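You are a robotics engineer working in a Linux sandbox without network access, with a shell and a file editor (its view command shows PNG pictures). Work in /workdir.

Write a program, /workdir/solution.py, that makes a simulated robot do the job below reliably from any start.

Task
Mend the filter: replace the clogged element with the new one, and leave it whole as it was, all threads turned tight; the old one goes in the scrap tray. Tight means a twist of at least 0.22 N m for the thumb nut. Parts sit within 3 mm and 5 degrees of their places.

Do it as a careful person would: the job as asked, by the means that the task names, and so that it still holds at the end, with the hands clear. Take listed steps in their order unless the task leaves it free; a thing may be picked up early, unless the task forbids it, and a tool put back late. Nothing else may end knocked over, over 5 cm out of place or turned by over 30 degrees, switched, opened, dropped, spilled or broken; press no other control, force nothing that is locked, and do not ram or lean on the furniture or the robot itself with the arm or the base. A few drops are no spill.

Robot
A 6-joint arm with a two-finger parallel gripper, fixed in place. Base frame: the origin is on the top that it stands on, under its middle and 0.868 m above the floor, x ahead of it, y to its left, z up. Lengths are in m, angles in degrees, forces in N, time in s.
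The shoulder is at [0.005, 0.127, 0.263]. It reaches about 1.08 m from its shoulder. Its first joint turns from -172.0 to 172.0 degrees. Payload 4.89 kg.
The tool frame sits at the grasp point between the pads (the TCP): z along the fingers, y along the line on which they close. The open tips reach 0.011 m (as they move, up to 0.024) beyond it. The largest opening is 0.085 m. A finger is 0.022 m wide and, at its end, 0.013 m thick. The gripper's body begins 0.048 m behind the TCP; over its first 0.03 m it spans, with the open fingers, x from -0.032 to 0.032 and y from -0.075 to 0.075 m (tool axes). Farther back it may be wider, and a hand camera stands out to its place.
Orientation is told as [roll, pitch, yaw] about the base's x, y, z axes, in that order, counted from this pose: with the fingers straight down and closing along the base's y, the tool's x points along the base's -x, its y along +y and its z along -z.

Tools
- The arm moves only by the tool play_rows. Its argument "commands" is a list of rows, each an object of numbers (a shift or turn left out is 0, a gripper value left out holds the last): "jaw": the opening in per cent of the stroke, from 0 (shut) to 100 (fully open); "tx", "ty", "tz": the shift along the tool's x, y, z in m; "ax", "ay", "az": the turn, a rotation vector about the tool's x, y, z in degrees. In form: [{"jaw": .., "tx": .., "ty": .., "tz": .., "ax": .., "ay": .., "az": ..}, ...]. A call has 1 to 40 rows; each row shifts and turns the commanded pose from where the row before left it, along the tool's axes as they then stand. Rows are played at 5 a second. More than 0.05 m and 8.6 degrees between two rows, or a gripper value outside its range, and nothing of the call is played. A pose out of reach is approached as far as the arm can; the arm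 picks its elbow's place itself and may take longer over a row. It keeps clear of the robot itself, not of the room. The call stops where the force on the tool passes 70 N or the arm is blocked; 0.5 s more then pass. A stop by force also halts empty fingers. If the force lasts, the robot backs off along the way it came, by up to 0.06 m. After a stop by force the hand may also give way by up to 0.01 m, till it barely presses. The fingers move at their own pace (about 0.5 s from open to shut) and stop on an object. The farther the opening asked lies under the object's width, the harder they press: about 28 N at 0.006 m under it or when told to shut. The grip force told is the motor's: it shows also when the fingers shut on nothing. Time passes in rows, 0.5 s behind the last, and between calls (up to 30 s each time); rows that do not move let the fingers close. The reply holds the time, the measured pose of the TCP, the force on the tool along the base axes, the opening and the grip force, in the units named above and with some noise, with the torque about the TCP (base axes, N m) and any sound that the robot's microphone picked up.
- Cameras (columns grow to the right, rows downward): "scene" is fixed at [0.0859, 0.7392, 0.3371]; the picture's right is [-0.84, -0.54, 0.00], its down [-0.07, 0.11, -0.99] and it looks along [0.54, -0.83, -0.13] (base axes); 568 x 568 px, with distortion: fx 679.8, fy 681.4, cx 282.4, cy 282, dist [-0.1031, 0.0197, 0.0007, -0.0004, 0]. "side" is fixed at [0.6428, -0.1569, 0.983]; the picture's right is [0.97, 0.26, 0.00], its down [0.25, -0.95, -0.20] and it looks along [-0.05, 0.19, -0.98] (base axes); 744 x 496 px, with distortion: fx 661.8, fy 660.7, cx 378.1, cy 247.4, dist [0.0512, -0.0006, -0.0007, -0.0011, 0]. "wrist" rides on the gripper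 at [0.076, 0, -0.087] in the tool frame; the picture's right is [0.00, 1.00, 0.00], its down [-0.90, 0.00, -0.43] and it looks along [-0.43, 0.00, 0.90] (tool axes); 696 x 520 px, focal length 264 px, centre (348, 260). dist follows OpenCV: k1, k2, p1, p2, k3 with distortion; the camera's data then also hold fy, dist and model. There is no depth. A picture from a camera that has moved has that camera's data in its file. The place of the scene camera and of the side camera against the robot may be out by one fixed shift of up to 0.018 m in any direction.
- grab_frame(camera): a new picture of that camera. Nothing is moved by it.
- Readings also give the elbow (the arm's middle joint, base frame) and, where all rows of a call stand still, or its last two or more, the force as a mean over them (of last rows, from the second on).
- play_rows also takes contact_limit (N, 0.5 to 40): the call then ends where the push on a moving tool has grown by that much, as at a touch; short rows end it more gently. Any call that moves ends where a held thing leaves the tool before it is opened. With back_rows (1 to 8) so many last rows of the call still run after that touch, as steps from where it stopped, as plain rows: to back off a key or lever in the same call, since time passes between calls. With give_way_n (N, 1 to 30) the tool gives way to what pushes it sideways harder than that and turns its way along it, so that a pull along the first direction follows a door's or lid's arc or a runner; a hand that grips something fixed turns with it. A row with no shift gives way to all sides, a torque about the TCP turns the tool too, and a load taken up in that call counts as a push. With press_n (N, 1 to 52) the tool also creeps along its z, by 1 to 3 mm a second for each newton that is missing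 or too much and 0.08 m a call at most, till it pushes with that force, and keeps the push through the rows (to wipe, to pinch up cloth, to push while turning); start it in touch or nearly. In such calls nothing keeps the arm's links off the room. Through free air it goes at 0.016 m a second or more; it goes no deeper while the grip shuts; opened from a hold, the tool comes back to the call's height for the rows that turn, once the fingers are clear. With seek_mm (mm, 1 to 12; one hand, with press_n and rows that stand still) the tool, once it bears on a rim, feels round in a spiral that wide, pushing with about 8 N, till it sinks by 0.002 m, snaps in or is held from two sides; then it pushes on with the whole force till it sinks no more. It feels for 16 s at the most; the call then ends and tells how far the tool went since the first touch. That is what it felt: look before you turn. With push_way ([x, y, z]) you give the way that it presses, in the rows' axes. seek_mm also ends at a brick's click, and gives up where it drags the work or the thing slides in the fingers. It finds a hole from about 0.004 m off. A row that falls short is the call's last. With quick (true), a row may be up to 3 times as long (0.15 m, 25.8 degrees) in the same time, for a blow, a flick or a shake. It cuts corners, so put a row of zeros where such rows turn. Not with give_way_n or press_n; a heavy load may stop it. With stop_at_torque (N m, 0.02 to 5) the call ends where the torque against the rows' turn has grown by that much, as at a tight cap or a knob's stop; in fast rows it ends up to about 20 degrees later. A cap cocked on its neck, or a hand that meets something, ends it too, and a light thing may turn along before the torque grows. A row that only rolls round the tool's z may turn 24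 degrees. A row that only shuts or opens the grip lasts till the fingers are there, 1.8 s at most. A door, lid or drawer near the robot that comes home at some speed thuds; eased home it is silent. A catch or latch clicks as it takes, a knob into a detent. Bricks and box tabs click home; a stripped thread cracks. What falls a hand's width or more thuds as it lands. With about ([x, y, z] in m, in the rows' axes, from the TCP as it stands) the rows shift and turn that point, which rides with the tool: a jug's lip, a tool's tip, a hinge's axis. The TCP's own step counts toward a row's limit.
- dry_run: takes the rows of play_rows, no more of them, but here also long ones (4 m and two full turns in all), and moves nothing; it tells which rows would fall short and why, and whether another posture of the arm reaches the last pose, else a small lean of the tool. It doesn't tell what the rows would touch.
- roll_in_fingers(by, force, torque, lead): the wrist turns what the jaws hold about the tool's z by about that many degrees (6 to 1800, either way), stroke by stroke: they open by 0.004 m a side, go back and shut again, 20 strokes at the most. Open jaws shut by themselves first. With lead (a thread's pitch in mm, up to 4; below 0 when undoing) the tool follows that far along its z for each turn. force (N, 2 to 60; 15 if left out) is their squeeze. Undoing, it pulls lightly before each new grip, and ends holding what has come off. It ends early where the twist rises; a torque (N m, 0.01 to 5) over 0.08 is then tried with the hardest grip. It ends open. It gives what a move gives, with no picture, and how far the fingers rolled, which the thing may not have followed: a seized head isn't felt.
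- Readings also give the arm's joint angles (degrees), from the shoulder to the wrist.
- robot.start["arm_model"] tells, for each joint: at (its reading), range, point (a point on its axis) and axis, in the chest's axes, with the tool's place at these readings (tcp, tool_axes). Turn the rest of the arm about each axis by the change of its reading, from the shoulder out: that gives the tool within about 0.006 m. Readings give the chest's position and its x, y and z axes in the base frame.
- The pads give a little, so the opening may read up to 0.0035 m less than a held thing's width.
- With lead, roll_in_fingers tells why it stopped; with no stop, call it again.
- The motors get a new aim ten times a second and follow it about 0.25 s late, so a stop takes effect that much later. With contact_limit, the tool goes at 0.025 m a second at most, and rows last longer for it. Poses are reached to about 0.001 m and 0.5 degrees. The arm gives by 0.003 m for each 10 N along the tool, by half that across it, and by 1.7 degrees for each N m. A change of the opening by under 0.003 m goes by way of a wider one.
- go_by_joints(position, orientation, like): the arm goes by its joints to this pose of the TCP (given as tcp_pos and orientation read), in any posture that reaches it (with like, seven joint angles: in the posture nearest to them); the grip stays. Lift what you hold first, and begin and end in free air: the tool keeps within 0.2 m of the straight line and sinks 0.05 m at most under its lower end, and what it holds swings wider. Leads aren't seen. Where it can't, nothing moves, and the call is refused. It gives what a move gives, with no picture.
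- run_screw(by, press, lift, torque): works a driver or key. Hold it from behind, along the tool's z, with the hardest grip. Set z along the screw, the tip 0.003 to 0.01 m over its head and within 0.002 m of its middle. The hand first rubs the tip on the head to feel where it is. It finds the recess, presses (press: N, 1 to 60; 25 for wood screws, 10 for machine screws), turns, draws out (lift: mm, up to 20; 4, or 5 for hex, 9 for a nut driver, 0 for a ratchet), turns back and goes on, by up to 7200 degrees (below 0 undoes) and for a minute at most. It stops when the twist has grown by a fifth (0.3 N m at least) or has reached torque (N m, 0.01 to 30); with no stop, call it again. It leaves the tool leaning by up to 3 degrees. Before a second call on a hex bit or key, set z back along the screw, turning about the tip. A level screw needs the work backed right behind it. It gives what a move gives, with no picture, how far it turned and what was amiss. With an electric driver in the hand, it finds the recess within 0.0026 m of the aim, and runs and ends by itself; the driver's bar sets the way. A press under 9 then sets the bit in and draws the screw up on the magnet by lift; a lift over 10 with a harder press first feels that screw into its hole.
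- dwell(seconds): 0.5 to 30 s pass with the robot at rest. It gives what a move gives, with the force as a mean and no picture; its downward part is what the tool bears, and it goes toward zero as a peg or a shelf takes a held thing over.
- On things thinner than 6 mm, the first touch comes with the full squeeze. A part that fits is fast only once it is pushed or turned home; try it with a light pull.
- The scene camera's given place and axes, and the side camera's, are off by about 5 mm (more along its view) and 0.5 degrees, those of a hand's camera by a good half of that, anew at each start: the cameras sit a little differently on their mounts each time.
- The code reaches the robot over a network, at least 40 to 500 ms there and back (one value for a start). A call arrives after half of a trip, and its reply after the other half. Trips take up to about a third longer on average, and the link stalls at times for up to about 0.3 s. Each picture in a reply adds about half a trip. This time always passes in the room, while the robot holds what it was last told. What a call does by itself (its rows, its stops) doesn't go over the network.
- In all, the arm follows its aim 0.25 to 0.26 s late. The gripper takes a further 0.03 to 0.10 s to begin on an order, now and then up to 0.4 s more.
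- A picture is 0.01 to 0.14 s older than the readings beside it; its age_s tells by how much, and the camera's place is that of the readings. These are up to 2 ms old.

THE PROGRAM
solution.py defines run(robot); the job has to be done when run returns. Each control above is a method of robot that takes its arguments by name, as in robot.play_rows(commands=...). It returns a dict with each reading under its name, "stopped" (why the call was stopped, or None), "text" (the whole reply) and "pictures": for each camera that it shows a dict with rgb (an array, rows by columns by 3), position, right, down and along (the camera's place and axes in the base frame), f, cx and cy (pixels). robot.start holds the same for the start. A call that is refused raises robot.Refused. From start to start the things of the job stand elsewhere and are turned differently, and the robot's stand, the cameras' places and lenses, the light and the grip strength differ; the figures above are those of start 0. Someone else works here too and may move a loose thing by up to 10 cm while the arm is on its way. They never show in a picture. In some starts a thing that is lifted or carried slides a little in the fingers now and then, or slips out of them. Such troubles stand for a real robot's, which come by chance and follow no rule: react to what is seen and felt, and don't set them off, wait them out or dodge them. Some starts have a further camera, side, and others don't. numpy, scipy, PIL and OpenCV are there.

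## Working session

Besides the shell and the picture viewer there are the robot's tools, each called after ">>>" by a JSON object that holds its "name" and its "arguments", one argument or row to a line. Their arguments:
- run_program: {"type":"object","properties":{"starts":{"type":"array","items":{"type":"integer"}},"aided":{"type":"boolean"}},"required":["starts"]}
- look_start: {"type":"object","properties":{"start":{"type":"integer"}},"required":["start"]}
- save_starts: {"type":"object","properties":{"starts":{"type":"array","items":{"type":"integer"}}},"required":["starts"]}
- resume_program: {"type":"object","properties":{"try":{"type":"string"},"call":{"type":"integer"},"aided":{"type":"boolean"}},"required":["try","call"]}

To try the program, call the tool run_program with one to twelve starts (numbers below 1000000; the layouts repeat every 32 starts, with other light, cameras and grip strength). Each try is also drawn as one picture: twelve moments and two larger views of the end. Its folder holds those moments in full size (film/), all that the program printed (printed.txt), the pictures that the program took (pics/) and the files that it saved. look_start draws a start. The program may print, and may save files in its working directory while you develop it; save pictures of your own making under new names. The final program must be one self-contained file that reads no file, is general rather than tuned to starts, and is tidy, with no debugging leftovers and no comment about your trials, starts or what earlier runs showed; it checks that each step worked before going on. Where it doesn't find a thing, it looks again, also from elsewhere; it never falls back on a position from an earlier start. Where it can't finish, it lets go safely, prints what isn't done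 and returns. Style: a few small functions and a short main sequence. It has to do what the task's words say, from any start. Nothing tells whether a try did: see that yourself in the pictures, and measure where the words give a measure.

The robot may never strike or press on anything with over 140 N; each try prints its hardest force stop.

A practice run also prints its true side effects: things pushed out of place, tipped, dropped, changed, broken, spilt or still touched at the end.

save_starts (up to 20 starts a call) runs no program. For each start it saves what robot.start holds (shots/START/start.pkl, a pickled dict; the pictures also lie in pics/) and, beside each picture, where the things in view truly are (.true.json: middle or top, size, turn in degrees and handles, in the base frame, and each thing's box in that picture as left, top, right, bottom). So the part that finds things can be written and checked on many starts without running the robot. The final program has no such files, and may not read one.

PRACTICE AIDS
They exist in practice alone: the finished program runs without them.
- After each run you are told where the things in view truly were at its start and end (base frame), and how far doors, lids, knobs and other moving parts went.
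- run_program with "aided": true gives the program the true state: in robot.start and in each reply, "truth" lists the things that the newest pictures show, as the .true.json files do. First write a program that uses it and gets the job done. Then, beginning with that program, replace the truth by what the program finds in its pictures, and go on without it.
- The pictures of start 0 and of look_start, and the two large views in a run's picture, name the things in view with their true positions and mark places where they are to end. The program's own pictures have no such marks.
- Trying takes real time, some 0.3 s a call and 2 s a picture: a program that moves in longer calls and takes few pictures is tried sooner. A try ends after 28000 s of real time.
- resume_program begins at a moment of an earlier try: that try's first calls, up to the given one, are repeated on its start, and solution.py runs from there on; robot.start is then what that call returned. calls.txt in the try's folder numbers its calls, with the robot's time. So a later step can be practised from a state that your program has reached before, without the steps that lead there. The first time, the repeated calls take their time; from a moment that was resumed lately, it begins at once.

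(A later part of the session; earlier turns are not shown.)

```bash
cd /workdir && sed -n 1,520p solution.py
```

```text
"""Mend the filter: nut off, bowl off, swap the element, bowl on, nut on and tight."""
from collections import namedtuple
from contextlib import suppress

import cv2
import numpy as np
from scipy import ndimage
from scipy.spatial.transform import Rotation

UP = np.array([0., 0., 1.])
ANY_WAY, SIDEWAYS = np.eye(6), np.eye(6)[:2]
RANDOM = np.random.default_rng(0)

# Every part is a cylinder. Its pose is six numbers: its middle and the way to its top.
# seat: the height of its middle on the filter; grip: how far over its middle the pads bear;
# sure: the likeness from which it is taken to be seen, even where it isn't expected.
Part = namedtuple('Part', 'name radius height seat grip colour sure')
NUT = Part('thumb nut', .017, .021, .1165, .0035, 'red', .4)
BOWL = Part('bowl', .027, .066, .073, .014, 'blue', .32)
OLD = Part('clogged element', .0203, .054, .067, .012, 'brown', .3)
NEW = Part('new element', .0203, .054, .067, .012, 'pleats', .4)
FILTER = Part('filter', .027, .127, NUT.seat, 0, 'red', .1)  # all of it, placed by its nut
STUD_TOP, NUT_LOOSE, BASE_TOP, BASE_RADIUS = .117, .124, .045, .052
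BANDS = -.0213, .0254  # the heights of the bowl's two blue bands over its middle
TRAY_SIZE, TRAY_FLOOR, TRAY_RIM = np.array([.13, .1]), .004, .022
PITCH, TWIST = 1.25, .4  # the nut's thread in mm; the twist to give it in N m
NUT_DEPTH = .015  # how far beyond the TCP the nut's middle is while it is turned


class Trouble(Exception):
    """A step didn't work."""


class Lost(Trouble):
    """A thing is out of reach, or wasn't found from wherever it was looked for."""


def unit(v):
    return v / (np.linalg.norm(v, axis=-1, keepdims=True) + 1e-9)


def normed(poses):
    return np.concatenate([poses[..., :3], unit(poses[..., 3:])], -1)


def at(place, z):
    return np.array([place[0], place[1], z])


def apart(a, b):
    """The distance between places, seen from above."""
    return np.linalg.norm(a[..., :2] - b[..., :2], axis=-1)


def upright(place, z):
    return np.r_[at(place, z), UP]


def half_height(part, poses):
    """How far a part reaches below its middle."""
    up = np.minimum(np.abs(poses[..., 5]), 1)
    return up * part.height / 2 + np.sqrt(1 - up ** 2) * part.radius


def over(value, limit):
    return np.maximum(value - limit, 0)


def ramp(value, none, full):
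    """From 0 to 1, as a value goes from one limit to the other."""
    return np.clip((value - none) / (full - none), 0, 1)


def circle(n):
    turn = np.arange(n) * 2 * np.pi / n
    return np.stack([np.cos(turn), np.sin(turn)], 1)


# ---------------------------------------------------------------- seeing

def blurred(image, by):
    return cv2.GaussianBlur(image, (0, 0), by + .01)


def balanced(rgb):
    """A picture's red, green and blue, measured against the grey of the room."""
    rgb = blurred(rgb.astype(np.float32), .6)
    level = rgb.mean(2)
    bright = rgb[level >= np.percentile(level, 60)]
    tint = np.ptp(bright, axis=1) / bright.mean(1)
    return np.moveaxis(rgb / np.median(bright[tint <= max(.3, tint.min())], axis=0) + .04, 2, 0)


def colour_maps(rgb):
    """How much each pixel looks like each material."""
    r, g, b = balanced(rgb)
    light, tint = np.log((r + g + b) / 3), np.ptp([r, g, b], axis=0) / (r + g + b)
    warm, yellow, redness = (r - b) / (r + b), (g - b) / (g + b) * (r > g), over(r - g, np.abs(g - b))
    warmest = np.interp(light, [-2, -1.2], [.6, .34])  # shade takes on the colour of what is beside it
    grain, edges = np.abs(light - blurred(light, 1.5)), np.abs(blurred(light, 1.5) - blurred(light, 3))
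    red, pale = ramp(redness / (r + g), .08, .28), ramp(tint, .1, .05) * ramp(light, -1.2, -.8)
    maps = dict(light=light, red=red, redness=redness, pale=pale,
                blue=np.clip(-warm, 0, .4),
                seam=ramp(grain, 0, .03),
                tray=ramp(yellow, .3, .4),
                brass=np.maximum(ramp(yellow, 0, .2), blurred(rgb[..., 1], .6) > 245),
                brown=ramp(np.minimum(warm - .06, warmest - warm), 0, .07) * ramp(light, 0, -.2) * (1 - red),
                pleats=ndimage.grey_opening(pale * ramp(blurred(grain - 1.4 * edges, 2), 0, .02), 9))
    return {name: m.astype(np.float32) for name, m in maps.items()}


class View:
    """A picture, and the camera that took it."""

    def __init__(self, picture, shift=(0, 0, 0)):
        self.axes = np.array([picture[k] for k in ('right', 'down', 'along')])
        self.eye = picture['position'] + np.dot(shift, self.axes)
        self.focal = np.array([picture['f'], picture.get('fy', picture['f'])])
        self.centre = np.array([picture['cx'], picture['cy']])
        rgb = picture['rgb']
        if picture.get('dist') is not None:
            lens = np.diag([*self.focal, 1.])
            lens[:2, 2] = self.centre
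            rgb = cv2.undistort(rgb, lens, np.array(picture['dist'], float))
        self.maps = colour_maps(rgb)
        self.softened = {}

    def project(self, points):
        q = (points - self.eye) @ self.axes.T
        return (q[..., :2] / np.maximum(q[..., 2:], .01) * self.focal + self.centre).astype(np.float32)

    def read(self, name, pixels, blur=0):
        if (name, blur) not in self.softened:
            self.softened[name, blur] = blurred(self.maps[name], blur)
        pixels = np.ascontiguousarray(pixels, np.float32)
        return cv2.remap(self.softened[name, blur], pixels, None, cv2.INTER_LINEAR)

    def places_of(self, name, heights):
        """Points at these heights behind pixels drawn by how much they show of a colour."""
        weight = self.maps[name].astype(float) ** 2 + 1e-9
        drawn = RANDOM.choice(weight.size, len(heights), p=weight.ravel() / weight.sum())
        row, column = np.unravel_index(drawn, weight.shape)
        rays = np.c_[(np.c_[column, row] - self.centre) / self.focal, np.ones(len(row))] @ self.axes
        return self.eye + rays * ((heights - self.eye[2]) / np.minimum(rays[:, 2], -.01))[:, None]


class Outline:
    """The outline in a view of a disc or a cylinder on a part's axis, for many poses at once."""

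    def __init__(self, view, poses, blur, radius, *heights):
        ways = circle(12 if blur > 1 else 28)
        middle, axis = poses[:, None, :3], poses[:, None, 3:]
        side = unit(np.cross(axis, view.eye - middle + 1e-6))
        rim = radius * (ways[:, :1] * side + ways[:, 1:] * np.cross(axis, side))
        corners = view.project(np.concatenate([middle + h * axis + rim for h in heights], 1))
        self.middle = corners.mean(1, keepdims=True)
        if len(heights) > 1:
            corners = np.take_along_axis(corners, (corners @ ways.T.astype(np.float32)).argmax(1)[..., None], 1)
        edges = np.roll(corners, -1, 1) - corners
        self.points = np.concatenate([corners + t * edges for t in (.17, .5, .83)], 1)
        edges = np.tile(edges, (1, 3, 1))
        length = np.linalg.norm(edges, axis=2) + 1e-6
        normal = edges[..., ::-1] * np.float32([1, -1]) / length[..., None]
        self.out = normal * np.sign((normal * (self.points - self.middle)).sum(2, keepdims=True))
        self.weight, self.view, self.blur = length / length.sum(1, keepdims=True), view, blur

    def mean(self, values):
        return (values * self.weight).sum(1)

    def beside(self, name, steps):
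        """A colour map, read so many steps outside the outline."""
        return self.view.read(name, self.points + steps * (1 + self.blur) * self.out, self.blur)

    def step(self, name):
        """How much more of a colour there is just inside than just outside."""
        return self.beside(name, -1) - self.beside(name, 1)

    def ridge(self, name):
        """How much more of a colour there is on the outline than on both its sides."""
        wide = 3 / (1 + self.blur / 4)
        sides = (self.beside(name, -wide) + self.beside(name, wide)) / 2
        return (self.beside(name, 0) - sides) * (1 + self.blur / 2)

    def within(self, name, *shares):
        """The mean of a colour on shrunken copies of the outline."""
        rings = [self.middle + share * (self.points - self.middle) for share in shares]
        return np.mean([self.mean(self.view.read(name, ring)) for ring in rings], 0)


def facing(view, poses):
    """From 1 where the camera looks straight at a part's top, to -1 where it looks at its bottom."""
    return (unit(view.eye - poses[:, :3]) * poses[:, 3:]).sum(1)


def nut_likeness(view, poses, blur):
    """A red knob that stands alone, with a round seam on top and a brass collar below."""
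    top = NUT.height / 2
    knob = Outline(view, poses, max(blur, 1), NUT.radius, top - .013, top - .001)
    collar = Outline(view, poses, max(blur, 1), .009, -top, -top + .003)
    lid = Outline(view, poses, blur, .0152, top - .0005)
    inner = lid.beside('red', 4) ** 2
    seam = lid.mean(inner * lid.beside('seam', 0)) / (lid.mean(inner) + .05)
    brass = (1 - collar.within('red', .5, .85)) * (.4 + .6 * collar.within('brass', .5, .85))
    face = np.where(facing(view, poses) < .35, brass, knob.within('red', .15, .35, .55) ** 2 * (.55 + .65 * seam))
    alone = 1 - knob.beside('red', 2.5)
    edge = knob.mean(np.tanh(knob.step('redness') / .3) * alone) * knob.mean(alone) ** 2
    return edge * (.1 + .4 * knob.within('red', .8) + .6 * face)


def bowl_likeness(view, poses, blur):
    """The bowl is clear but for its two dark blue bands."""
    bands = [Outline(view, poses, blur, .0282, height) for height in BANDS]
    blue = [band.mean(np.tanh(band.ridge('blue') / .04)) for band in bands]
    dark = sum(band.mean(np.tanh(-band.ridge('light') / .2)) for band in bands)
    return np.sqrt(np.prod(np.maximum(blue, 1e-3), 0)) * (.7 + .3 * dark)


def element_likeness(part, view, poses, blur):
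    """A tube with a dark bore: brown if it is clogged, else pale and pleated."""
    top, faces = part.height / 2, facing(view, poses)
    end, end_on = np.sign(faces)[:, None, None] * top, ramp(np.abs(faces), 0, .67)
    body, hole = Outline(view, poses, blur, part.radius, -top, top), Outline(view, poses, blur, .01, end)
    bore = end_on * hole.mean(np.tanh(-hole.step('light') / .6))
    if part is OLD:
        alone = 1 - body.mean(body.beside('brown', 3))
        return body.mean(body.step('brown')) * alone * body.within('brown', .6, .85) * (1 + .3 * bore)
    cap = Outline(view, poses, blur, part.radius, end)
    edges = sum(line.mean(np.tanh(np.abs(line.step('light')) / .1)) for line in (body, cap)) / 2
    return edges * body.within('pale', .7, .9) * (.3 + bore + 1.5 * (1 - end_on) * body.within('pleats', .3, .6))


def likeness(part, view, poses, blur):
    """From 0 to about 1: how well the part at each of these poses explains the picture."""
    if part is FILTER:
        below = poses - np.r_[UP, 0, 0, 0] * (NUT.seat - BOWL.seat)
        return nut_likeness(view, poses, blur) * np.sqrt(bowl_likeness(view, below, blur))
    if part in (OLD, NEW):
        return element_likeness(part, view, poses, blur)
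    return (nut_likeness if part is NUT else bowl_likeness)(view, poses, blur)


def refine(part, views, poses, spread, ways=ANY_WAY):
    """Improve the best of these poses by ever smaller random steps; gives a pose and its likeness."""
    def score(poses, size):
        blurs = [round(min(3, size * v.focal[0] / np.linalg.norm(v.eye - poses[0, :3]) / 2)) for v in views]
        sunk = np.clip(half_height(part, poses) - poses[:, 2] - .006, 0, .01) / .01
        return np.mean([likeness(part, v, poses, blur) for v, blur in zip(views, blurs)], 0) * (1 - sunk)

    poses = np.atleast_2d(poses)
    for size in np.geomspace(spread, .0002, 16):
        poses = poses[np.argsort(-score(poses, size))[:max(3, int(size * 2e4))]]
        steps = RANDOM.normal(size=(len(poses), max(20, 300 // len(poses)), len(ways))) @ ways * size
        steps[:, 0] = 0
        tried = normed(poses[:, None] + steps * np.repeat([.7, 30], 3))
        scores = score(tried.reshape(-1, 6), size).reshape(len(poses), -1)
        poses = tried[np.arange(len(poses)), scores.argmax(1)]
    return poses[scores.max(1).argmax()], scores.max()


def spot_filter(view, count=8000):
    """The likeliest pose of the whole filter in one picture, and its likeness."""
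    places = view.places_of(FILTER.colour, np.full(count, FILTER.seat))
    far = np.linalg.norm(places, axis=1)
    places = places[far <= max(1.1, far.min())]
    return refine(FILTER, [view], np.c_[places, np.tile(UP, (len(places), 1))], .004, SIDEWAYS)


def scatter(part, view, count=12000):
    """Random poses of a part, standing, lying or raised, where a view shows its colour."""
    axes = unit(np.c_[RANDOM.normal(size=(count, 2)), RANDOM.choice([0, 0, 0, 0, 1e3, -1e3], count)])
    raised = RANDOM.choice([0, 0, 0, .02, .05, part.seat], count) * RANDOM.random(count)
    places = view.places_of(part.colour, half_height(part, np.c_[axes, axes]) + raised)
    return np.c_[places + RANDOM.normal(size=(count, 3)) * [.7, .7, 0] * part.radius, axes]


def spot(part, views, guesses, reach=.4, trust=1, but=()):
    """A part's likeliest pose and its likeness: at a guess, or within reach of the first but at none of but."""
    guesses, steps = np.atleast_2d(guesses), np.arange(-reach, reach, .006)
    standing = np.array([upright(guesses[0, :2] + (x, y), part.height / 2) for x in steps for y in steps])
    seeds = [guesses]
    for poses in standing, np.vstack([scatter(part, view) for view in views]):
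        allowed = np.all([apart(poses, guesses[0]) < reach, *(apart(poses, place) > .03 for place in but)], 0)
        seeds.append(np.vstack([guesses[0], poses[allowed]]))
    fits = [refine(part, views, poses, .006) for poses in seeds]
    pose, score = settle(part, views, *fits[np.argmax(np.multiply([score for _, score in fits], [trust, 1, 1]))])
    return (lid_end(views, pose) if part is BOWL else pose), score


def settle(part, views, pose, score):
    """Prefer a pose in which the part rests plainly, if that explains the views about as well."""
    level = unit(at(pose[3:], 0) + 1e-6)
    rests = [(np.r_[at(pose, part.height / 2), way * UP], SIDEWAYS) for way in (1, -1)]
    rests += [(np.r_[at(pose, part.radius), way * level], ANY_WAY[[0, 1, 3, 4]]) for way in (1, -1)]
    if part is NUT:
        rests.append((np.array([[*at(pose, .0138), *way * .67, .74] for way in circle(36)]), SIDEWAYS))
    raised = pose[2] > part.height / 2 + .02
    if raised:
        rests = [(upright(pose, pose[2]), ANY_WAY[:3])]
    rest = max((refine(part, views, guess, .003, ways) for guess, ways in rests), key=lambda fit: fit[1])
    pose, score = rest if rest[1] > .88 * score else (pose, score)
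    plumb, flat = abs(pose[5]) > (.99 if raised else .97), abs(pose[5]) < .2
    axis = unit(pose[3:] * ([0, 0, 1] if plumb else [1, 1, 0] if flat else 1))
    return np.r_[pose[:3], axis * (np.copysign(1, axis[2]) if part in (OLD, NEW) else 1)], score


def end_for_end(pose):
    """The other pose of the bowl that puts its bands in the same places."""
    return np.r_[pose[:3] + sum(BANDS) * pose[3:], -pose[3:]]


def lid_end(views, pose):
    """Tell the bowl's ends apart by its clear rim and the hole in its lid; on the filter the lid is up."""
    if pose[2] > BOWL.seat - .01:
        return pose if pose[5] > 0 else end_for_end(pose)
    fit, _ = refine(BOWL, views, pose, .002, ANY_WAY[:3])
    poses, signs = np.array([fit, end_for_end(fit)]), 0
    for view in views:
        hole, body = Outline(view, poses, 0, .0045, .031), Outline(view, poses, 0, .0272, -.033, .031)
        signs += hole.mean(np.tanh(hole.step('light') / .05)) / 2 - body.mean(np.tanh(body.step('light') / .05))
    best = poses[signs.argmax()]
    return np.r_[at(best, pose[2]), best[3:]]

class Bench:
    """The bench around the filter in cells of 2 mm: how clear each is, and how near to the brink."""

    def __init__(self, origin, views):
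        steps = np.arange(-200, 200) * .002
        self.cells = at(origin, 0) + np.stack([*np.meshgrid(steps, steps, indexing='ij'), np.zeros((400, 400))], 2)
        self.bare = np.any([self.bare_in(view) for view in views], 0)
        self.clearance = ndimage.distance_transform_edt(self.bare) * .002
        pale = np.max([view.read('pale', view.project(self.cells)) for view in views], 0)
        self.brink = blurred(1 - pale, 40)

    def bare_in(self, view):
        """The widest stretch of pale, even surface."""
        pixels = view.project(self.cells)
        light = cv2.medianBlur(view.read('light', pixels), 3)
        edges = np.abs(light - blurred(light, 1.5)) > .035
        even = ndimage.binary_opening((view.read('pale', pixels) > .5) & ~edges, iterations=2)
        patches, _ = ndimage.label(even)
        return patches == np.argmax(np.bincount(patches.ravel(), np.ravel(even)))

    def index(self, points):
        cell = np.clip(((points - self.cells[0, 0]) / .002).round().astype(int), 0, 399)
        return cell[..., 0], cell[..., 1]

    def tray_in(self, view):
        """The corners of the yellow tray, or None."""
        cells = self.cells + TRAY_RIM * UP
        patches, _ = ndimage.label(ndimage.binary_closing(view.read('tray', view.project(cells)) > .5))
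        for patch in np.argsort(-np.bincount(patches.ravel())[1:])[:3]:
            box = cv2.minAreaRect(cells[patches == patch + 1][:, :2].astype(np.float32))
            if np.abs(np.sort(box[1])[::-1] - TRAY_SIZE).max() < .015:
                return cv2.boxPoints(box)


# ---------------------------------------------------------------- moving

SHOULDER, CAMERA = np.array([.06, 0, .263]), np.array([.076, 0, -.087])
ROW_KEYS = 'tx', 'ty', 'tz', 'ax', 'ay', 'az'
# The ways the tool may point to look at something.
LEANS = np.array([np.r_[way * np.sin(lean), -np.cos(lean)]
                  for lean in np.radians(range(0, 50, 5)) for way in circle(12)])
# The ways to hold a part, as its pose in the tool's axes; the last two are end to end.
HOLDS = np.array([[x, 0, z, np.sin(pitch), 0, -np.cos(pitch)] for pitch in np.radians(range(-140, 141, 10))
                  for x in (0, -.007, .007) for z in (.01, .013, .016, .019)]
                 + [[0, 0, .01, 0, y, 0] for y in (-1, 1)])
# Balls that stand for the hand (x, y, z, radius), and how far each goes out with the fingers.
HAND = np.array([[x, y * .006, .0165, .006, y] for x in (-.006, .006) for y in (-1, 1)]
                + [[0, y * out, z, r, y] for out, z, r in ((.008, -.005, .012), (.016, -.035, .016)) for y in (-1, 1)]
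                + [[0, y * .053, -.065, .022, 0] for y in (-1, 1)]
                + [[0, 0, -.085, .04, 0], [0, 0, -.16, .045, 0], [.076, 0, -.1, .03, 0], [-.06, 0, -.1, .03, 0]])
Posture = namedtuple('Posture', 'pan lift stretch link wrist')


def posture(tcp, along):
    """How the arm stands with the tool at these places, pointing these ways."""
    hub = tcp - .242 * along - SHOULDER
    pan = np.arctan2(hub[..., 1], hub[..., 0]) - np.arcsin(np.minimum(.134 / np.hypot(hub[..., 0], hub[..., 1]), 1))
    left = np.stack([-np.sin(pan), np.cos(pan), 0 * pan], -1)
    link = unit(np.cross(left, along))
    forearm = hub + .1 * link - .134 * left
    stretch = np.linalg.norm(forearm, axis=-1)
    lift = np.arccos(forearm[..., 2] / stretch) - np.arccos(np.clip((stretch ** 2 + .027) / .85 / stretch, -1, 1))
    wrist = np.stack([hub, hub + .1 * link, forearm], -2) + SHOULDER
    return Posture(np.degrees(pan), np.degrees(lift), stretch, link, wrist)


def tool_axes(tcp, along, roll):
    """The tool's axes where it points along a way and its last joint reads roll."""
    link, roll = posture(tcp, along).link, np.radians(roll)[..., None]
    x = np.cos(roll) * link + np.sin(roll) * np.cross(along, link)
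    return np.stack([x, np.cross(along, x), along], -1)


def roll_of(tcp, axes):
    """What the last joint reads at this pose."""
    link = posture(tcp, axes[..., 2]).link
    return np.degrees(np.arctan2(-(axes[..., 1] * link).sum(-1), (axes[..., 0] * link).sum(-1)))


def carried(hold, tcp, axes):
    """The pose of a part that is held so."""
    return np.concatenate([tcp + axes @ hold[:3], axes @ hold[3:]], -1)


def hands(holds, pose):
    """For each hold and each turn about the part's axis: the TCP and tool axes that give it this pose."""
    def frame(axis, side):
        return np.stack(np.broadcast_arrays(np.cross(side, axis), side, axis), -1)

    side = unit(np.cross(pose[3:], UP + 1e-3))
    sides = circle(24) @ [side, np.cross(pose[3:], side)]
    in_tool = frame(holds[:, 3:], np.where(holds[:, 4:5], [1, 0, 0], [0, 1, 0]))
    axes = frame(pose[3:], sides) @ in_tool.transpose(0, 2, 1)[:, None]
    return pose[:3] - (axes @ holds[:, None, :3, None])[..., 0], axes


class Arm:
    """Moves by poses in the base frame, and keeps track of the commanded pose."""

    def __init__(self, robot):
        self.robot, self.blocked_at = robot, []
        self.call('dwell', seconds=.5)
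        self.aim = self.tcp, self.axes

    def call(self, name, **arguments):
        """Use one of the robot's controls and note its readings; tells why it stopped."""
        try:
            reply = getattr(self.robot, name)(**arguments)
        except self.robot.Refused as refusal:
            raise Trouble(refusal)
        self.tcp, self.gap, self.reply = np.array(reply['tcp_pos']), reply['finger_gap'], reply
        self.axes = Rotation.from_euler('xyz', reply['orientation'], degrees=True).as_matrix() * [-1, 1, -1]
        return reply['stopped'] or ''.join(key for key in reply if key.startswith('out of reach'))

    def rows(self, poses, step):
        """The rows that lead from the commanded pose through these poses."""
        tcp, axes = self.aim
        for next_tcp, next_axes in poses:
            turn = Rotation.from_matrix(axes.T @ next_axes).as_rotvec(degrees=True)
            count = int(max(np.linalg.norm(next_tcp - tcp) / step, np.linalg.norm(turn) / 8.5)) + 1
            for _ in range(count):
                yield dict(zip(ROW_KEYS, (np.r_[(next_tcp - tcp) @ axes, turn] / count).tolist()))
                axes = axes @ Rotation.from_rotvec(turn / count, degrees=True).as_matrix()
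            tcp = next_tcp

    def follow(self, poses, step=.035, **options):
        """Go through these poses; False where a touch ended it first."""
        rows, poses = list(self.rows(poses, step)), [self.aim, *poses]
        for first in range(0, len(rows), 40):
            stopped = self.feel('play_rows', commands=rows[first:first + 40], **options)
            if 'as much as was asked' in stopped:
                return False
            if 'blocked' in stopped:
                self.back_out(poses)
            if stopped:
                raise Trouble(stopped)
        tcp, axes = poses[-1]
        miss = Rotation.from_matrix(axes.T @ self.axes)
        self.aim = tcp + .3 * (self.tcp - tcp), axes @ (miss ** .3).as_matrix()
        return True

    def back_out(self, poses):
        """Go back the way the arm came, and remember how it stood when it met something."""
        self.blocked_at.append(self.reply['joint angles'][:2])
        away = [np.linalg.norm(tcp - self.tcp) + np.linalg.norm(axes - self.axes) / 5 for tcp, axes in poses]
        passed = poses[:max(np.argmin(away), 1)]
        self.feel('play_rows', commands=list(self.rows(passed[::-1], .025))[:40])

    def shift(self, by, **options):
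        return self.follow([(self.aim[0] + by, self.aim[1])], **options)

    def lower(self, z, force):
        """Feel down to this height; False where a touch ended it first."""
        return self.shift((z - self.aim[0][2]) * UP, step=.004, contact_limit=force)

    def open_to(self, gap):
        self.call('play_rows', commands=[{'jaw': min(100., float(gap) / .00085)}, {}])

    def feel(self, name, **arguments):
        """A call after which the commanded pose is wherever the hand got to; tells why it stopped."""
        stopped = self.call(name, **arguments)
        self.aim = self.tcp, self.axes
        return stopped

    def seat(self):
        """Press down lightly and feel round, till what is held has sunk home."""
        self.feel('play_rows', commands=[{}] * 8, press_n=8, seek_mm=4, push_way=(-UP @ self.axes).tolist())

# ---------------------------------------------------------------- the job

TRACE = .12  # the likeness from which a part that was just seen is still there,
FAINT = .18  # from which it is on the filter, or worth a closer look,
LIKELY = .25  # from which it is where it was left,
CLEAR = .4  # and from which it can be measured
PLAY = .022  # how much wider than a part the fingers open


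def bearing_of(place):
    return np.arctan2(place[1] - SHOULDER[1], place[0] - SHOULDER[0])


def width(part, holds):
    """A part is held by its sides, or else end to end."""
    return np.where(holds[..., 4], part.height, 2 * part.radius)


def holds_of(part):
    """The ways to hold a part, with the pads where they bear best."""
    return HOLDS - np.c_[part.grip * HOLDS[:, 3:] * [1, 0, 1], np.zeros((len(HOLDS), 3))]


def is_upright(part, poses):
    """An element is the same either way up."""
    return (np.abs(poses[..., 5]) if part in (OLD, NEW) else poses[..., 5]) > .98


def attitudes(part, place):
    """The poses in which a part can rest at a place: upright, upside down, and lying in eight directions."""
```

```bash
cd /workdir && sed -n 520,1000p solution.py
```

```text
    """The poses in which a part can rest at a place: upright, upside down, and lying in eight directions."""
    poses = np.c_[np.tile(place, (10, 1)), np.vstack([UP, -UP, np.c_[circle(8), np.zeros(8)]])]
    poses[:, 2] += half_height(part, poses)
    return poses


class Job:
    """What the robot knows of the bench, and the things it can do there."""

    def __init__(self, robot):
        self.arm = Arm(robot)
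        self.camera_shift = np.zeros(3)
        self.filter = self.bench = self.tray = None
        self.held = None  # the part in the fingers, and its hold
        self.where = {}  # each part's pose, as it was last seen or left
        self.felt = []  # obstacles that the fingers have met
        self.fallen, self.setbacks = set(), 0
        self.seats = {part: part.seat for part in (NUT, BOWL, OLD, NEW)}  # the nut's follows its turns

    # -- keeping clear of things

    def obstacles(self, but):
        """Upright cylinders (x, y, radius, top) for the bench, the arm's stand and what is known to be there."""
        found = [[0, 0, 9, 0], [0, 0, .18, .11], [*self.filter[:2], BASE_RADIUS, BASE_TOP], *self.felt]
        for part, pose in self.where.items():
            for end in (-1, 1) if part is not but else ():
                place = pose[:3] + end * pose[3:] * part.height / 4
                found.append([*place[:2], part.radius, pose[2] + half_height(part, pose)])
        if self.tray is not None:
            for a, b in zip(self.tray, np.roll(self.tray, 1, 0)):
                found += [[*place, .004, TRAY_RIM] for place in np.linspace(a, b, 7, endpoint=False)]
        return np.array(found + [[*self.filter[:2], .004, STUD_TOP]])

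    def overlaps(self, tcp, axes, gap, but=None):
        """By how much each piece of hand, wrist and load reaches into each obstacle: sideways, and from above."""
        balls = HAND[:, :3] + np.multiply.outer(gap, np.outer(HAND[:, 4], [0, .5, 0]))
        places = [tcp[..., None, :] + balls @ np.swapaxes(axes, -1, -2), posture(tcp, axes[..., 2]).wrist]
        wide = tall = np.r_[HAND[:, 3], .08, .08, .08]
        if self.held:
            part, hold = self.held
            load = carried(hold, tcp, axes)
            places.append(load[..., None, :3])
            wide = np.r_[wide, part.radius + .005]
            tall = np.r_[tall, half_height(part, load).max() + part.height / 2]  # it may hang lower than it was gripped
        places, things = np.concatenate(places, -2).astype(np.float32), self.obstacles(but).astype(np.float32)
        room = np.hypot(places[..., :1] - things[:, 0], places[..., 1:2] - things[:, 1]) - things[:, 2]
        clutter = self.bench.clearance[self.bench.index(places)] if self.bench else np.ones(places.shape[:-1])
        room = np.concatenate([room, clutter[..., None]], -1)
        return wide[:, None] - room, np.r_[things[:, 3], .03] + tall[:, None] - places[..., 2:]

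    def strain(self, tcp, axes):
        """How awkward these poses are for the arm; over 5 is out of the question."""
        along = axes[..., 2]
        arm, raised = posture(tcp, along), posture(tcp * [1, 1, 0] + .19 * UP, along)
        lean, roll = np.degrees(np.arccos(np.clip(-along[..., 2], -1, 1))), np.abs(roll_of(tcp, axes))
        # The elbow juts out to the left, where no camera looks: keep it in the lane that leads to the filter.
        home, lift = posture(at(self.filter, .15), -UP), np.minimum(arm.lift, raised.lift)
        lane = over((arm.pan - home.pan + 180) % 360 - 180, 2 + .35 * over(lift, 12)) + over(-lift, 1)
        joints = np.stack([arm.pan, arm.lift], -1)
        blocked = sum(over((joints - met) @ unit(np.subtract(met, home[:2])), -3) for met in self.arm.blocked_at)
        stretch = np.stack([arm.stretch, raised.stretch])
        reach = 10 * over(stretch.max(0), .785) + over(.22, stretch.min(0))
        return lean / 50 + roll / 500 + over(lean, 55) + over(roll, 150) + lane / 3 + blocked + 100 * reach

    def costs(self, part, pose, holds=None):
        """For each hold, the best way of the hand to have a part at this pose: cost, TCP and tool axes."""
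        holds = holds_of(part) if holds is None else holds
        tcp, axes = hands(holds, pose)
        cost = self.strain(tcp, axes)
        fit = cost < max(5, cost.min() + 1)
        sideways, down = self.overlaps(tcp[fit], axes[fit], width(part, holds)[fit.nonzero()[0]] + PLAY, but=part)
        bumps = np.minimum(sideways + .004, down + .003).clip(0)
        hand, wrist = bumps[:, :len(HAND)].max(1), bumps[:, len(HAND):len(HAND) + 3].max(1)
        cost[fit] += 800 * hand[:, :-1].max(1) + 30 * hand[:, -1] + 4000 * wrist[:, :-1].max(1)
        cost[~fit] += 100
        best = np.arange(len(holds)), cost.argmin(1)
        return cost[best], tcp[best], axes[best]

    def travel(self, tcp, axes):
        """Rise clear of everything, cross over and stop at this pose or above it."""
        ends = [np.r_[p, a[:, 2], roll_of(p, a)] for p, a in (self.arm.aim, (tcp, axes))]
        count = int(max(np.abs(ends[1] - ends[0]) / np.repeat([.025, .12, 7.5], [3, 3, 1]))) + 2
        way = np.linspace(*ends, count)
        places, turns = way[:, :3], tool_axes(way[:, :3], unit(way[:, 3:6]), way[:, 6])
        sideways, down = self.overlaps(places, turns, self.arm.gap, but=self.held and self.held[0])
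        rise = np.where(sideways > -.012, down + .012, 0).max((1, 2)).clip(0)
        places[:, 2] = ndimage.maximum_filter1d(places[:, 2] + rise, 3)
        self.arm.follow(list(zip(places, turns)))

    # -- looking

    def picture(self):
        picture = self.arm.robot.grab_frame(camera='wrist')['pictures']['wrist']
        if self.held:  # what is held rides with the camera, so keep the two in step whatever the readings' noise
            picture = dict(picture, position=self.arm.tcp + self.arm.axes @ CAMERA)
        return View(picture, self.camera_shift)

    def look(self, point, distance, rolls=(-80, 80), aside=.04):
        """Pictures of a point from several sides, with the hand this far from it."""
        views = []
        if self.arm.gap < .08:
            self.arm.open_to(1)
        for roll in sorted(rolls, reverse=bool(roll_of(*self.arm.aim) > 0)):
            axes = tool_axes(point - distance * LEANS, LEANS, np.full(len(LEANS), roll))
            tcp = point - distance * LEANS + aside * axes[..., 0]
            best = self.strain(tcp, axes).argmin()
            self.travel(tcp[best], axes[best])
            views.append(self.picture())
        return views

    def swing(self, bearing):
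        """Face a bearing with the upper arm upright, so that the elbow sweeps the least room."""
        now = bearing_of(self.arm.tcp)
        turns = np.linspace(now, bearing, int(abs(bearing - now) / .1) + 2)
        places = SHOULDER + np.c_[.505 * np.cos(turns), .505 * np.sin(turns), np.full(len(turns), .08)]
        rolls = np.linspace(roll_of(*self.arm.aim), -15, len(turns))
        self.arm.follow(list(zip(places, tool_axes(places, np.tile(-UP, (len(turns), 1)), rolls))))

    def find_filter(self):
        """Take hints from the fixed cameras, and let the hand's camera decide."""
        hints = [spot_filter(View(picture)) for picture in self.arm.robot.start['pictures'].values()]
        places = [pose[:3] for pose, score in sorted(hints, key=lambda hint: -hint[1]) if score > .06]
        bearings = [bearing_of(place) for place in places + [self.arm.tcp]]
        for bearing in bearings + [bearings[-1] + turn for turn in (-.25, -.5, -.75, .25, .5, .75)]:
            self.swing(bearing)
            pose, score = spot_filter(self.picture())
            if score > FILTER.sure:
                self.swing(bearing_of(pose))
                return at(pose, 0)
        raise Lost('the filter is not to be seen')

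    def calibrate(self):
        """See the nut from three sides: that gives the filter's axis and how the camera sits on the hand."""
        views = self.look(at(self.filter, NUT.seat), .035, (-85, 0, 85), aside=0)
        fits = [refine(NUT, [view], self.where[NUT], .006, ANY_WAY[:3]) for view in views]
        if min(score for _, score in fits) < CLEAR:
            raise Trouble('the thumb nut is not on the filter')
        rule = np.vstack([np.c_[np.eye(3)[:, :2], -view.axes.T] for view in views])
        found = np.linalg.lstsq(rule, np.hstack([pose[:3] - NUT.seat * UP for pose, _ in fits]), rcond=None)[0]
        self.set_filter(found)
        self.camera_shift += found[2:]

    def set_filter(self, place):
        self.filter = at(place, 0)
        self.where.update({part: upright(place, part.seat) for part in (NUT, BOWL, OLD)})

    def survey(self):
        """Find the filter, the free room around it and the tray, and where to look for the new element."""
        self.set_filter(self.find_filter())
        self.travel(at(self.filter, .3), self.arm.aim[1])
        self.set_filter(spot_filter(self.picture())[0])
        self.calibrate()
        views = self.look(self.filter, .3, (-85, 85), aside=0)
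        self.bench = Bench(self.filter, views)
        self.find_tray(views)
        self.where[NEW] = spot(NEW, views, upright(self.filter, NEW.height / 2))[0]
        return True

    def lookouts(self, first):
        """Places to look from: over a first guess, then over the filter and along the bench."""
        ahead = unit(at(self.filter - SHOULDER, 0))
        return [at(first, 0)] + [self.filter + far * ahead for far in (0, .15, -.15, .3)]

    def find_tray(self, views=()):
        """Note where the tray stands in these views, else look for it."""
        for place in self.lookouts(self.filter if self.tray is None else self.tray.mean(0)):
            for corners in map(self.bench.tray_in, views):
                if corners is not None:
                    self.tray = corners
                    return
            views = self.look(place, .22)
        raise Lost('the scrap tray is not to be seen')

    def leads(self, part):
        """Where a part may be: where it was left, then wherever something like it shows from higher up."""
        yield self.where[part]
        tried = []
        for place in self.lookouts(self.where[part]):
            pose, score = spot(part, self.look(place, .26), upright(place, .03), but=tried)
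            if score > FAINT:
                yield pose
                tried.append(pose)

    def sight(self, part, guess):
        """Look from close by; the part may also be caught anywhere on the stud."""
        caught = upright(self.filter, part.seat + .02) + RANDOM.normal(size=(4000, 6)) * [.005, .005, .015, .2, .2, 0]
        pose, score = spot(part, self.look(guess[:3], .11), np.vstack([guess, normed(caught)]),
                           reach=.15, trust=1.3 if self.on_filter(guess) else 1)
        if part is BOWL and part not in self.fallen and pose[3:] @ self.where[part][3:] < -.7:
            pose = end_for_end(pose)  # it is still the way round that it was left
        return pose, score

    def find(self, part):
        """The part's pose. A faint likeness will do only where the part is expected."""
        for lead in self.leads(part):
            pose, score = self.sight(part, lead)
            if score > LIKELY and np.linalg.norm(pose[:3] - lead[:3]) > .03:
                pose, score = self.sight(part, pose)
            unmoved = np.linalg.norm(pose[:3] - self.where[part][:3]) < .015
            if score > (FAINT if self.on_filter(pose) else LIKELY if unmoved else part.sure):
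                self.where[part] = self.resting(part, pose)
                return self.where[part]
        raise Lost(f'the {part.name} is not to be seen')

    # -- where things are to go

    def on_filter(self, pose):
        return apart(pose, self.filter) < .015 and pose[2] > BASE_TOP

    def in_tray(self, pose, margin=0):
        return cv2.pointPolygonTest(self.tray, pose[:2].tolist(), True) > margin

    def seated(self, part, pose):
        return np.linalg.norm((pose - upright(self.filter, self.seats[part])) / [.007, .007, .009, .15, .15, 1]) < 1

    def parked(self, part, pose):
        return is_upright(part, pose) and pose[2] < part.height / 2 + .005 and apart(pose, self.filter) > .07

    def scrapped(self, part, pose):
        self.find_tray([self.picture()])
        return self.in_tray(pose, .015) and pose[2] - half_height(part, pose) < TRAY_FLOOR + .008

    def resting(self, part, pose):
        """Heights are known better than they are seen: take that of what the part stands or lies on."""
        if self.seated(part, pose):
            return upright(self.filter, self.seats[part])
        height = TRAY_FLOOR * self.in_tray(pose) + half_height(part, pose)
        leaning = .01 < abs(pose[5]) < .99
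        return pose if leaning or pose[2] > height + .007 else np.r_[at(pose, height), pose[3:]]

    def free_places(self, part, near, count):
        """Bare places with room for the fingers, close by and well away from the brink, and their costs."""
        places = self.bench.cells[::4, ::4].reshape(-1, 3)
        things = self.obstacles(part)[1:]
        room = (apart(places[:, None], things) - things[:, 2]).min(1)
        room = np.minimum(room, self.bench.clearance[self.bench.index(places)])
        tcp, along = places + .05 * UP, np.tile(-UP, (len(places), 1))
        cost = (100 * over(part.radius + .03, room) + 4 * apart(places, near)
                + 3 * self.bench.brink[self.bench.index(places)] + .05 * RANDOM.random(len(places))
                + self.strain(tcp, tool_axes(tcp, along, np.zeros(len(places)))))
        for _ in range(count):
            best = cost.argmin()
            yield places[best], cost[best]
            cost += 100 * (apart(places, places[best]) < .05)

    def on_bench(self, part, near):
        """Poses to leave a part in, each with the cost of its place and of the moves left to stand it up."""
        places, dear = zip(*self.free_places(part, near, 4))
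        poses = np.vstack([attitudes(part, place) for place in places])
        dear = np.repeat(dear, len(poses) // len(places))
        cost = np.array([self.costs(part, pose)[0] for pose in poses])
        left = dear + np.where(is_upright(part, poses), 0, 1e3)
        for _ in range(2):
            left = np.minimum(left, dear + 1 + (cost + (cost + left[:, None]).min(0)).min(1))
        return list(zip(poses, left))

    def goals(self, part, pose, goal):
        """Where to take a part next. One that doesn't stand upright is stood up on the bench first."""
        if goal == 'tray':
            return [(pose, 0) for pose in attitudes(part, at(self.tray.mean(0), TRAY_FLOOR))]
        if goal == 'filter' and is_upright(part, pose) and pose[2] < part.height / 2 + .03:
            return [(upright(self.filter, self.seats[part]), 0)]
        return self.on_bench(part, pose)

    # -- handling

    def pick(self, part, pose, goals):
        """Grip a part in the way that best suits both its pose and one of the goals."""
        cost, tcp, axes = self.costs(part, pose)
        if cost.min() > 60:
            raise Lost(f'the {part.name} is out of reach')
        cost += np.min([self.costs(part, goal)[0] + demerit for goal, demerit in goals], 0)
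        cost += 30 * np.hypot(HOLDS[:, 0], HOLDS[:, 2] - .01)
        best = (cost + .15 * self.setbacks * RANDOM.random(len(cost))).argmin()  # vary what keeps failing
        hold, tcp, axes = holds_of(part)[best], tcp[best], axes[best]
        self.arm.open_to(width(part, hold) + PLAY)
        self.travel(tcp, axes)
        seen, score = (pose, 1) if self.on_filter(pose) else refine(part, [self.picture()], pose, .003, SIDEWAYS)
        if score < TRACE:
            raise Trouble(f'the {part.name} has moved')
        self.arm.follow([(at(tcp + (seen - pose)[:3], self.arm.aim[0][2]), axes)])
        if not self.arm.lower(tcp[2], 5) and self.arm.tcp[2] > tcp[2] + .004:
            tips = [self.arm.tcp + axes @ [0, side * (self.arm.gap / 2 + .006), .016] for side in (-1, 1)]
            self.felt += [[*tip[:2], .008, tip[2]] for tip in tips]
            raise Trouble(f'something is in the way of the fingers at the {part.name}')
        hold = np.r_[(seen[:3] - self.arm.tcp) @ self.arm.axes * [1, 0, 1], hold[3:]]
        self.arm.open_to(0)
        if abs(self.arm.gap - width(part, hold)) > .004:
            raise Trouble(f'the fingers missed the {part.name}')
        self.held, self.felt = (part, hold), []
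        if self.on_filter(goals[0][0]):
            self.centre_hold()

    def screw(self, way, until, **options):
        """Turn the nut stroke by stroke, with the fingers level with it, till that stops for the reason given."""
        self.arm.open_to(2 * NUT.radius + PLAY)
        for _ in range(6):
            tcp = at(self.filter, self.seats[NUT] + NUT_DEPTH)
            if np.linalg.norm(self.arm.tcp - tcp) > .015:
                self.travel(tcp, tool_axes(tcp, -UP, np.array(0)))
            self.arm.follow([(tcp, tool_axes(tcp, -UP, roll_of(*self.arm.aim)))], step=.004, contact_limit=8)
            stopped = self.arm.feel('roll_in_fingers', by=1800 * way, lead=PITCH * way, **options)
            travel = self.arm.reply.get('fingers rolled', 0) / 360 * PITCH / 1000
            self.seats[NUT] = np.clip(self.seats[NUT] - travel, NUT.seat, NUT_LOOSE)
            if stopped:
                break
        if until not in stopped:
            raise Trouble(stopped or 'the thumb nut turns without end')

    def unscrew(self):
        """Undo the nut; that ends with it in the fingers."""
        self.screw(-1, 'come off', force=25)
        self.seats[NUT] = NUT_LOOSE
        self.held = NUT, np.array([0, 0, NUT_DEPTH + .003, 0, 0, -1])

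    def holding(self):
        return self.held and self.arm.gap > width(*self.held) / 2

    def check_grip(self):
        if not self.holding():
            raise Trouble(f'the {self.held[0].name} has slipped out')

    def load(self):
        """The pose of the held part."""
        self.check_grip()
        return carried(self.held[1], self.arm.tcp, self.arm.axes)

    def note_hold(self, pose):
        hold = np.r_[(pose[:3] - self.arm.tcp) @ self.arm.axes, pose[3:] @ self.arm.axes]
        self.held = self.held[0], hold.round(4)

    def centre_hold(self):
        """See how far across the pads the part sits."""
        across = np.r_[self.arm.axes[:, 0], 0, 0, 0]
        seen, score = refine(self.held[0], [self.picture()], self.load(), .004, across[None])
        if score > CLEAR and np.linalg.norm(seen - self.load()) < .005:
            self.note_hold(seen)

    def has_slid(self):
        """See whether the part has slid down or tipped between the pads, and if so, note how it sits now."""
        part, views, load, pinch = self.held[0], [self.picture()], self.load(), self.arm.axes[:, 1]
        down = unit(pinch * pinch[2] - UP)
        ways = np.array([[*down, 0, 0, 0], [*np.cross(pinch, down), 0, 0, 0], [0, 0, 0, *np.cross(pinch, load[3:])]])
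        steps = RANDOM.uniform([0, -.02, -1], [.6 * part.height, .02, 1], (3000, 3))
        slid = refine(part, views, load + steps[:100, :1] * ways[0], .003, ways[:1])
        tipped = refine(part, views, normed(load + steps @ ways), .004, ways)
        seen, score = tipped if tipped[1] > 1.3 * slid[1] else slid
        if score > LIKELY and (seen - load) @ ways[0] > .0015:
            self.note_hold(seen)
            return True

    def draw_off(self):
        """Draw the held part straight up and gently, if it is on the stud."""
        part, load = self.held[0], self.load()
        rise = over(STUD_TOP + .012 + part.height, load[2])
        if self.on_filter(load) and not self.arm.shift(rise * UP, step=.005, contact_limit=20):
            if part is NUT:
                self.seats[NUT] = NUT_LOOSE - PITCH / 1000  # its thread may have caught
            self.check_grip()
            raise Trouble(f'the {part.name} is stuck on the filter')

    def carry(self, goals):
        """Bring the held part over the goal that suits its hold best; gives that goal."""
        part, hold = self.held
        plans = [(*self.costs(part, goal, hold[None]), goal, demerit) for goal, demerit in goals]
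        _, (tcp,), (axes,), goal, _ = min(plans, key=lambda plan: plan[0][0] + plan[4])
        self.travel(tcp, axes)
        return goal

    def insert(self, goal):
        """Work the held part down over the stud."""
        self.arm.seat()
        (part, hold), aside, short = self.held, apart(self.load(), goal), (self.load() - goal)[2]
        if part is BOWL and short > OLD.height - .01 and aside < .005:
            self.held = part, hold * [1, 1, 1, -1, -1, -1]  # it stands squarely on the element, so its lid is down

    def arrived(self, goal):
        return (self.load() - goal)[2] < (.003 if self.held[0] is NUT and self.on_filter(goal) else .015)

    def put(self, goals):
        """Carry the held part to one of the goals, feel it down there and let go."""
        self.draw_off()
        goal = self.carry(goals)
        if self.has_slid():
            goal = self.carry(goals)
        self.arm.shift(at(goal - self.load(), 0))
        self.arm.lower(self.arm.tcp[2] + (goal - self.load())[2] - .012, 4)
        if self.on_filter(goal):
            self.insert(goal)
        if not (self.arrived(goal) or self.has_slid() and self.arrived(goal)):
            raise Trouble(f'the {self.held[0].name} does not go down')
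        self.let_go()

    def let_go(self):
        """Open just enough, and rise clear."""
        gap = self.arm.gap
        if self.held:
            (part, hold), self.held = self.held, None
            self.where[part], gap = carried(hold, self.arm.tcp, self.arm.axes), width(part, hold)
        self.arm.open_to(gap + PLAY)
        self.arm.shift(UP * max(.02, .15 - self.arm.tcp[2]))

    def recover(self):
        """After a trouble: set down what is still held, and get the hand clear."""
        with suppress(Trouble):
            if self.holding():
                return self.put(self.on_bench(self.held[0], self.arm.tcp))
        with suppress(Trouble):
            if self.holding():
                self.arm.lower(.02, 4)
            elif self.held:
                self.fallen.add(self.held[0])
        with suppress(Trouble):
            self.let_go()
            self.arm.call('dwell', seconds=2)  # a fallen part can only be measured at rest

    def attempts(self, step, *arguments):
        """Repeat a step till it finds its work done."""
        self.setbacks = 0
        for _ in range(12):
            try:
                if step(*arguments):
                    return
            except Lost:
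                raise
            except Trouble as trouble:
                print(f'Trying again: {trouble}')
                self.setbacks += 1
                self.recover()
        raise Trouble('too many attempts')

    def bring(self, part, goal):
        """True if a part is seen at the 'bench', the 'tray' or the 'filter'; else move it that way."""
        pose = self.find(part)
        there = dict(bench=self.parked, tray=self.scrapped, filter=self.seated)[goal](part, pose)
        if there and (goal == 'bench' or part not in self.fallen):  # what fell into place is put there properly
            return True
        self.fallen.discard(part)
        goals = self.goals(part, pose, goal)
        if part is NUT and self.on_filter(pose) and self.seats[NUT] < NUT_LOOSE:
            self.unscrew()
        else:
            self.pick(part, pose, goals)
        self.put(goals)

    def tighten(self):
        """Screw the nut down till the wrist feels the twist; True if it went all the way and is seen there."""
        if not self.bring(NUT, 'filter'):
            return False
        self.screw(1, 'torque asked', force=20, torque=TWIST)
        self.let_go()
        if self.seats[NUT] < NUT.seat + .002:
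            return self.seated(NUT, self.find(NUT))
        print('The nut is tight too soon: seating the parts anew.')
        for move in (NUT, 'bench'), (BOWL, 'bench'), (NEW, 'bench'), (NEW, 'filter'), (BOWL, 'filter'):
            self.attempts(self.bring, *move)


def run(robot):
    job = Job(robot)
    steps = [('finding the things', job.survey),
             ('taking the nut off', job.bring, NUT, 'bench'),
             ('taking the bowl off', job.bring, BOWL, 'bench'),
             ('scrapping the clogged element', job.bring, OLD, 'tray'),
             ('fitting the new element', job.bring, NEW, 'filter'),
             ('fitting the bowl', job.bring, BOWL, 'filter'),
             ('fitting and tightening the nut', job.tighten),
             ('checking the scrap tray', job.bring, OLD, 'tray')]
    for done, (_, *step) in enumerate(steps):
        try:
            job.attempts(*step)
        except Trouble as trouble:
            job.recover()
            return print(f'Stopped: {trouble}. Not done:', ', '.join(step[0] for step in steps[done:]))
    job.let_go()
    print('The filter is mended.')
```

```bash
cd /workdir && ls runs/039_start204 runs/039_start204/film && ls runs/039_start204/pics | head -150 | tr '\n' ' ' && sed -n 150,400p runs/039_start204/calls.txt | tr '\n' ';' ; echo; cat runs/039_start207/printed.txt
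```

```text
runs/039_start204:
calls.txt
film
film.png
pics
printed.txt
solution.py

runs/039_start204/film:
00_0s.png
01_28s.png
02_57s.png
03_138s.png
04_269s.png
05_352s.png
06_417s.png
07_520s.png
08_610s.png
09_719s.png
10_942s.png
11_1077s.png
000_scene.json 000_scene.png 000_side.json 000_side.png 000_wrist.json 000_wrist.png 004_wrist.json 004_wrist.png 008_wrist.json 008_wrist.png 010_wrist.json 010_wrist.png 013_wrist.json 013_wrist.png 015_wrist.json 015_wrist.png 018_wrist.json 018_wrist.png 021_wrist.json 021_wrist.png 024_wrist.json 024_wrist.png 027_wrist.json 027_wrist.png 043_wrist.json 043_wrist.png 051_wrist.json 051_wrist.png 053_wrist.json 053_wrist.png 056_wrist.json 056_wrist.png 058_wrist.json 058_wrist.png 067_wrist.json 067_wrist.png 075_wrist.json 075_wrist.png 077_wrist.json 077_wrist.png 080_wrist.json 080_wrist.png 082_wrist.json 082_wrist.png 083_wrist.json 083_wrist.png 092_wrist.json 092_wrist.png 100_wrist.json 100_wrist.png 102_wrist.json 102_wrist.png 103_wrist.json 103_wrist.png 105_wrist.json 105_wrist.png 108_wrist.json 108_wrist.png 111_wrist.json 111_wrist.png 115_wrist.json 115_wrist.png 117_wrist.json 117_wrist.png 126_wrist.json 126_wrist.png 129_wrist.json 129_wrist.png 131_wrist.json 131_wrist.png 133_wrist.json 133_wrist.png 136_wrist.json 136_wrist.png 141_wrist.json 141_wrist.png 148_wrist.json 148_wrist.png 150_wrist.json 150_wrist.png 153_wrist.json 153_wrist.png 155_wrist.json 155_wrist.png 158_wrist.json 158_wrist.png 167_wrist.json 167_wrist.png 169_wrist.json 169_wrist.png 173_wrist.json 173_wrist.png 178_wrist.json 178_wrist.png 185_wrist.json 185_wrist.png 188_wrist.json 188_wrist.png 191_wrist.json 191_wrist.png 195_wrist.json 195_wrist.png 197_wrist.json 197_wrist.png 206_wrist.json 206_wrist.png 208_wrist.json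 208_wrist.png 210_wrist.json 210_wrist.png 212_wrist.json 212_wrist.png 216_wrist.json 216_wrist.png 220_wrist.json 220_wrist.png 227_wrist.json 227_wrist.png 229_wrist.json 229_wrist.png 232_wrist.json 232_wrist.png 234_wrist.json 234_wrist.png 237_wrist.json 237_wrist.png 242_wrist.json 242_wrist.png 250_wrist.json 250_wrist.png 252_wrist.json 252_wrist.png 255_wrist.json 255_wrist.png 261_wrist.json 261_wrist.png 268_wrist.json 268_wrist.png 270_wrist.json 270_wrist.png 273_wrist.json 273_wrist.png 277_wrist.json 277_wrist.png 279_wrist.json 279_wrist.png 288_wrist.json 288_wrist.png 290_wrist.json 290_wrist.png 150 584.7 s play_rows;151 589.8 s play_rows;152 590.0 s grab_frame;153 591.7 s play_rows;154 595.7 s play_rows;155 597.1 s play_rows;156 598.4 s play_rows;157 599.8 s play_rows;158 604.0 s play_rows;159 604.3 s grab_frame;160 610.1 s play_rows;161 610.4 s grab_frame;162 616.6 s play_rows;163 619.8 s play_rows;164 620.0 s grab_frame;165 621.4 s play_rows;166 624.5 s play_rows;167 626.8 s play_rows;168 627.1 s grab_frame;169 630.3 s play_rows;170 630.6 s grab_frame;171 632.3 s play_rows;172 638.9 s play_rows;173 643.9 s play_rows;174 645.2 s play_rows;175 646.4 s play_rows;176 647.8 s play_rows;177 651.0 s play_rows;178 651.3 s grab_frame;179 657.1 s play_rows;180 657.4 s grab_frame;181 661.9 s play_rows;182 662.2 s grab_frame;183 668.0 s play_rows;184 668.3 s grab_frame;185 678.6 s play_rows;186 682.1 s play_rows;187 682.4 s grab_frame;188 683.9 s play_rows;189 686.2 s play_rows;190 688.1 s play_rows;191 688.4 s grab_frame;192 691.5 s play_rows;193 693.0 s play_rows;194 694.0 s play_rows;195 696.8 s dwell;196 698.2 s play_rows;197 701.4 s play_rows;198 701.7 s grab_frame;199 707.5 s play_rows;200 707.8 s grab_frame;201 719.1 s play_rows;202 719.4 s grab_frame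;203 725.2 s play_rows;204 725.4 s grab_frame;205 737.7 s play_rows;206 745.1 s play_rows;207 745.3 s grab_frame;208 746.8 s play_rows;209 750.2 s play_rows;210 752.1 s play_rows;211 756.5 s play_rows;212 756.8 s grab_frame;213 758.8 s play_rows;214 761.1 s play_rows;215 762.5 s play_rows;216 764.1 s play_rows;217 765.6 s play_rows;218 767.9 s play_rows;219 768.2 s grab_frame;220 774.0 s play_rows;221 774.2 s grab_frame;222 784.7 s play_rows;223 787.3 s play_rows;224 787.6 s grab_frame;225 789.1 s play_rows;226 792.1 s play_rows;227 793.9 s play_rows;228 801.4 s play_rows;229 801.6 s grab_frame;230 803.7 s play_rows;231 806.6 s play_rows;232 808.0 s play_rows;233 809.5 s play_rows;234 810.9 s play_rows;235 813.3 s play_rows;236 813.6 s grab_frame;237 819.4 s play_rows;238 819.8 s grab_frame;239 830.0 s play_rows;240 833.6 s play_rows;241 833.9 s grab_frame;242 835.4 s play_rows;243 837.8 s play_rows;244 839.2 s play_rows;245 839.5 s grab_frame;246 842.4 s play_rows;247 842.6 s grab_frame;248 844.8 s play_rows;249 847.1 s play_rows;250 852.4 s play_rows;251 853.7 s play_rows;252 854.7 s play_rows;253 856.0 s play_rows;254 859.2 s play_rows;255 859.5 s grab_frame;256 865.3 s play_rows;257 865.6 s grab_frame;258 874.0 s play_rows;259 877.5 s play_rows;260 879.8 s play_rows;261 941.8 s roll_in_fingers;262 942.8 s play_rows;263 1003.7 s roll_in_fingers;264 1004.7 s play_rows;265 1040.5 s roll_in_fingers;266 1042.1 s play_rows;267 1043.0 s play_rows;268 1044.4 s play_rows;269 1047.6 s play_rows;270 1047.9 s grab_frame;271 1053.8 s play_rows;272 1054.0 s grab_frame;273 1061.6 s play_rows;274 1061.9 s grab_frame;275 1067.7 s play_rows;276 1068.0 s grab_frame;277 1074.1 s grab_frame;278 1075.5 s play_rows;279 1076.5 s play_rows;
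Trying again: the new element has moved
Trying again: stopped in row 7: the held thing left the tool; the commanded pose is now the measured one
Trying again: the new element does not go down
The filter is mended.
```

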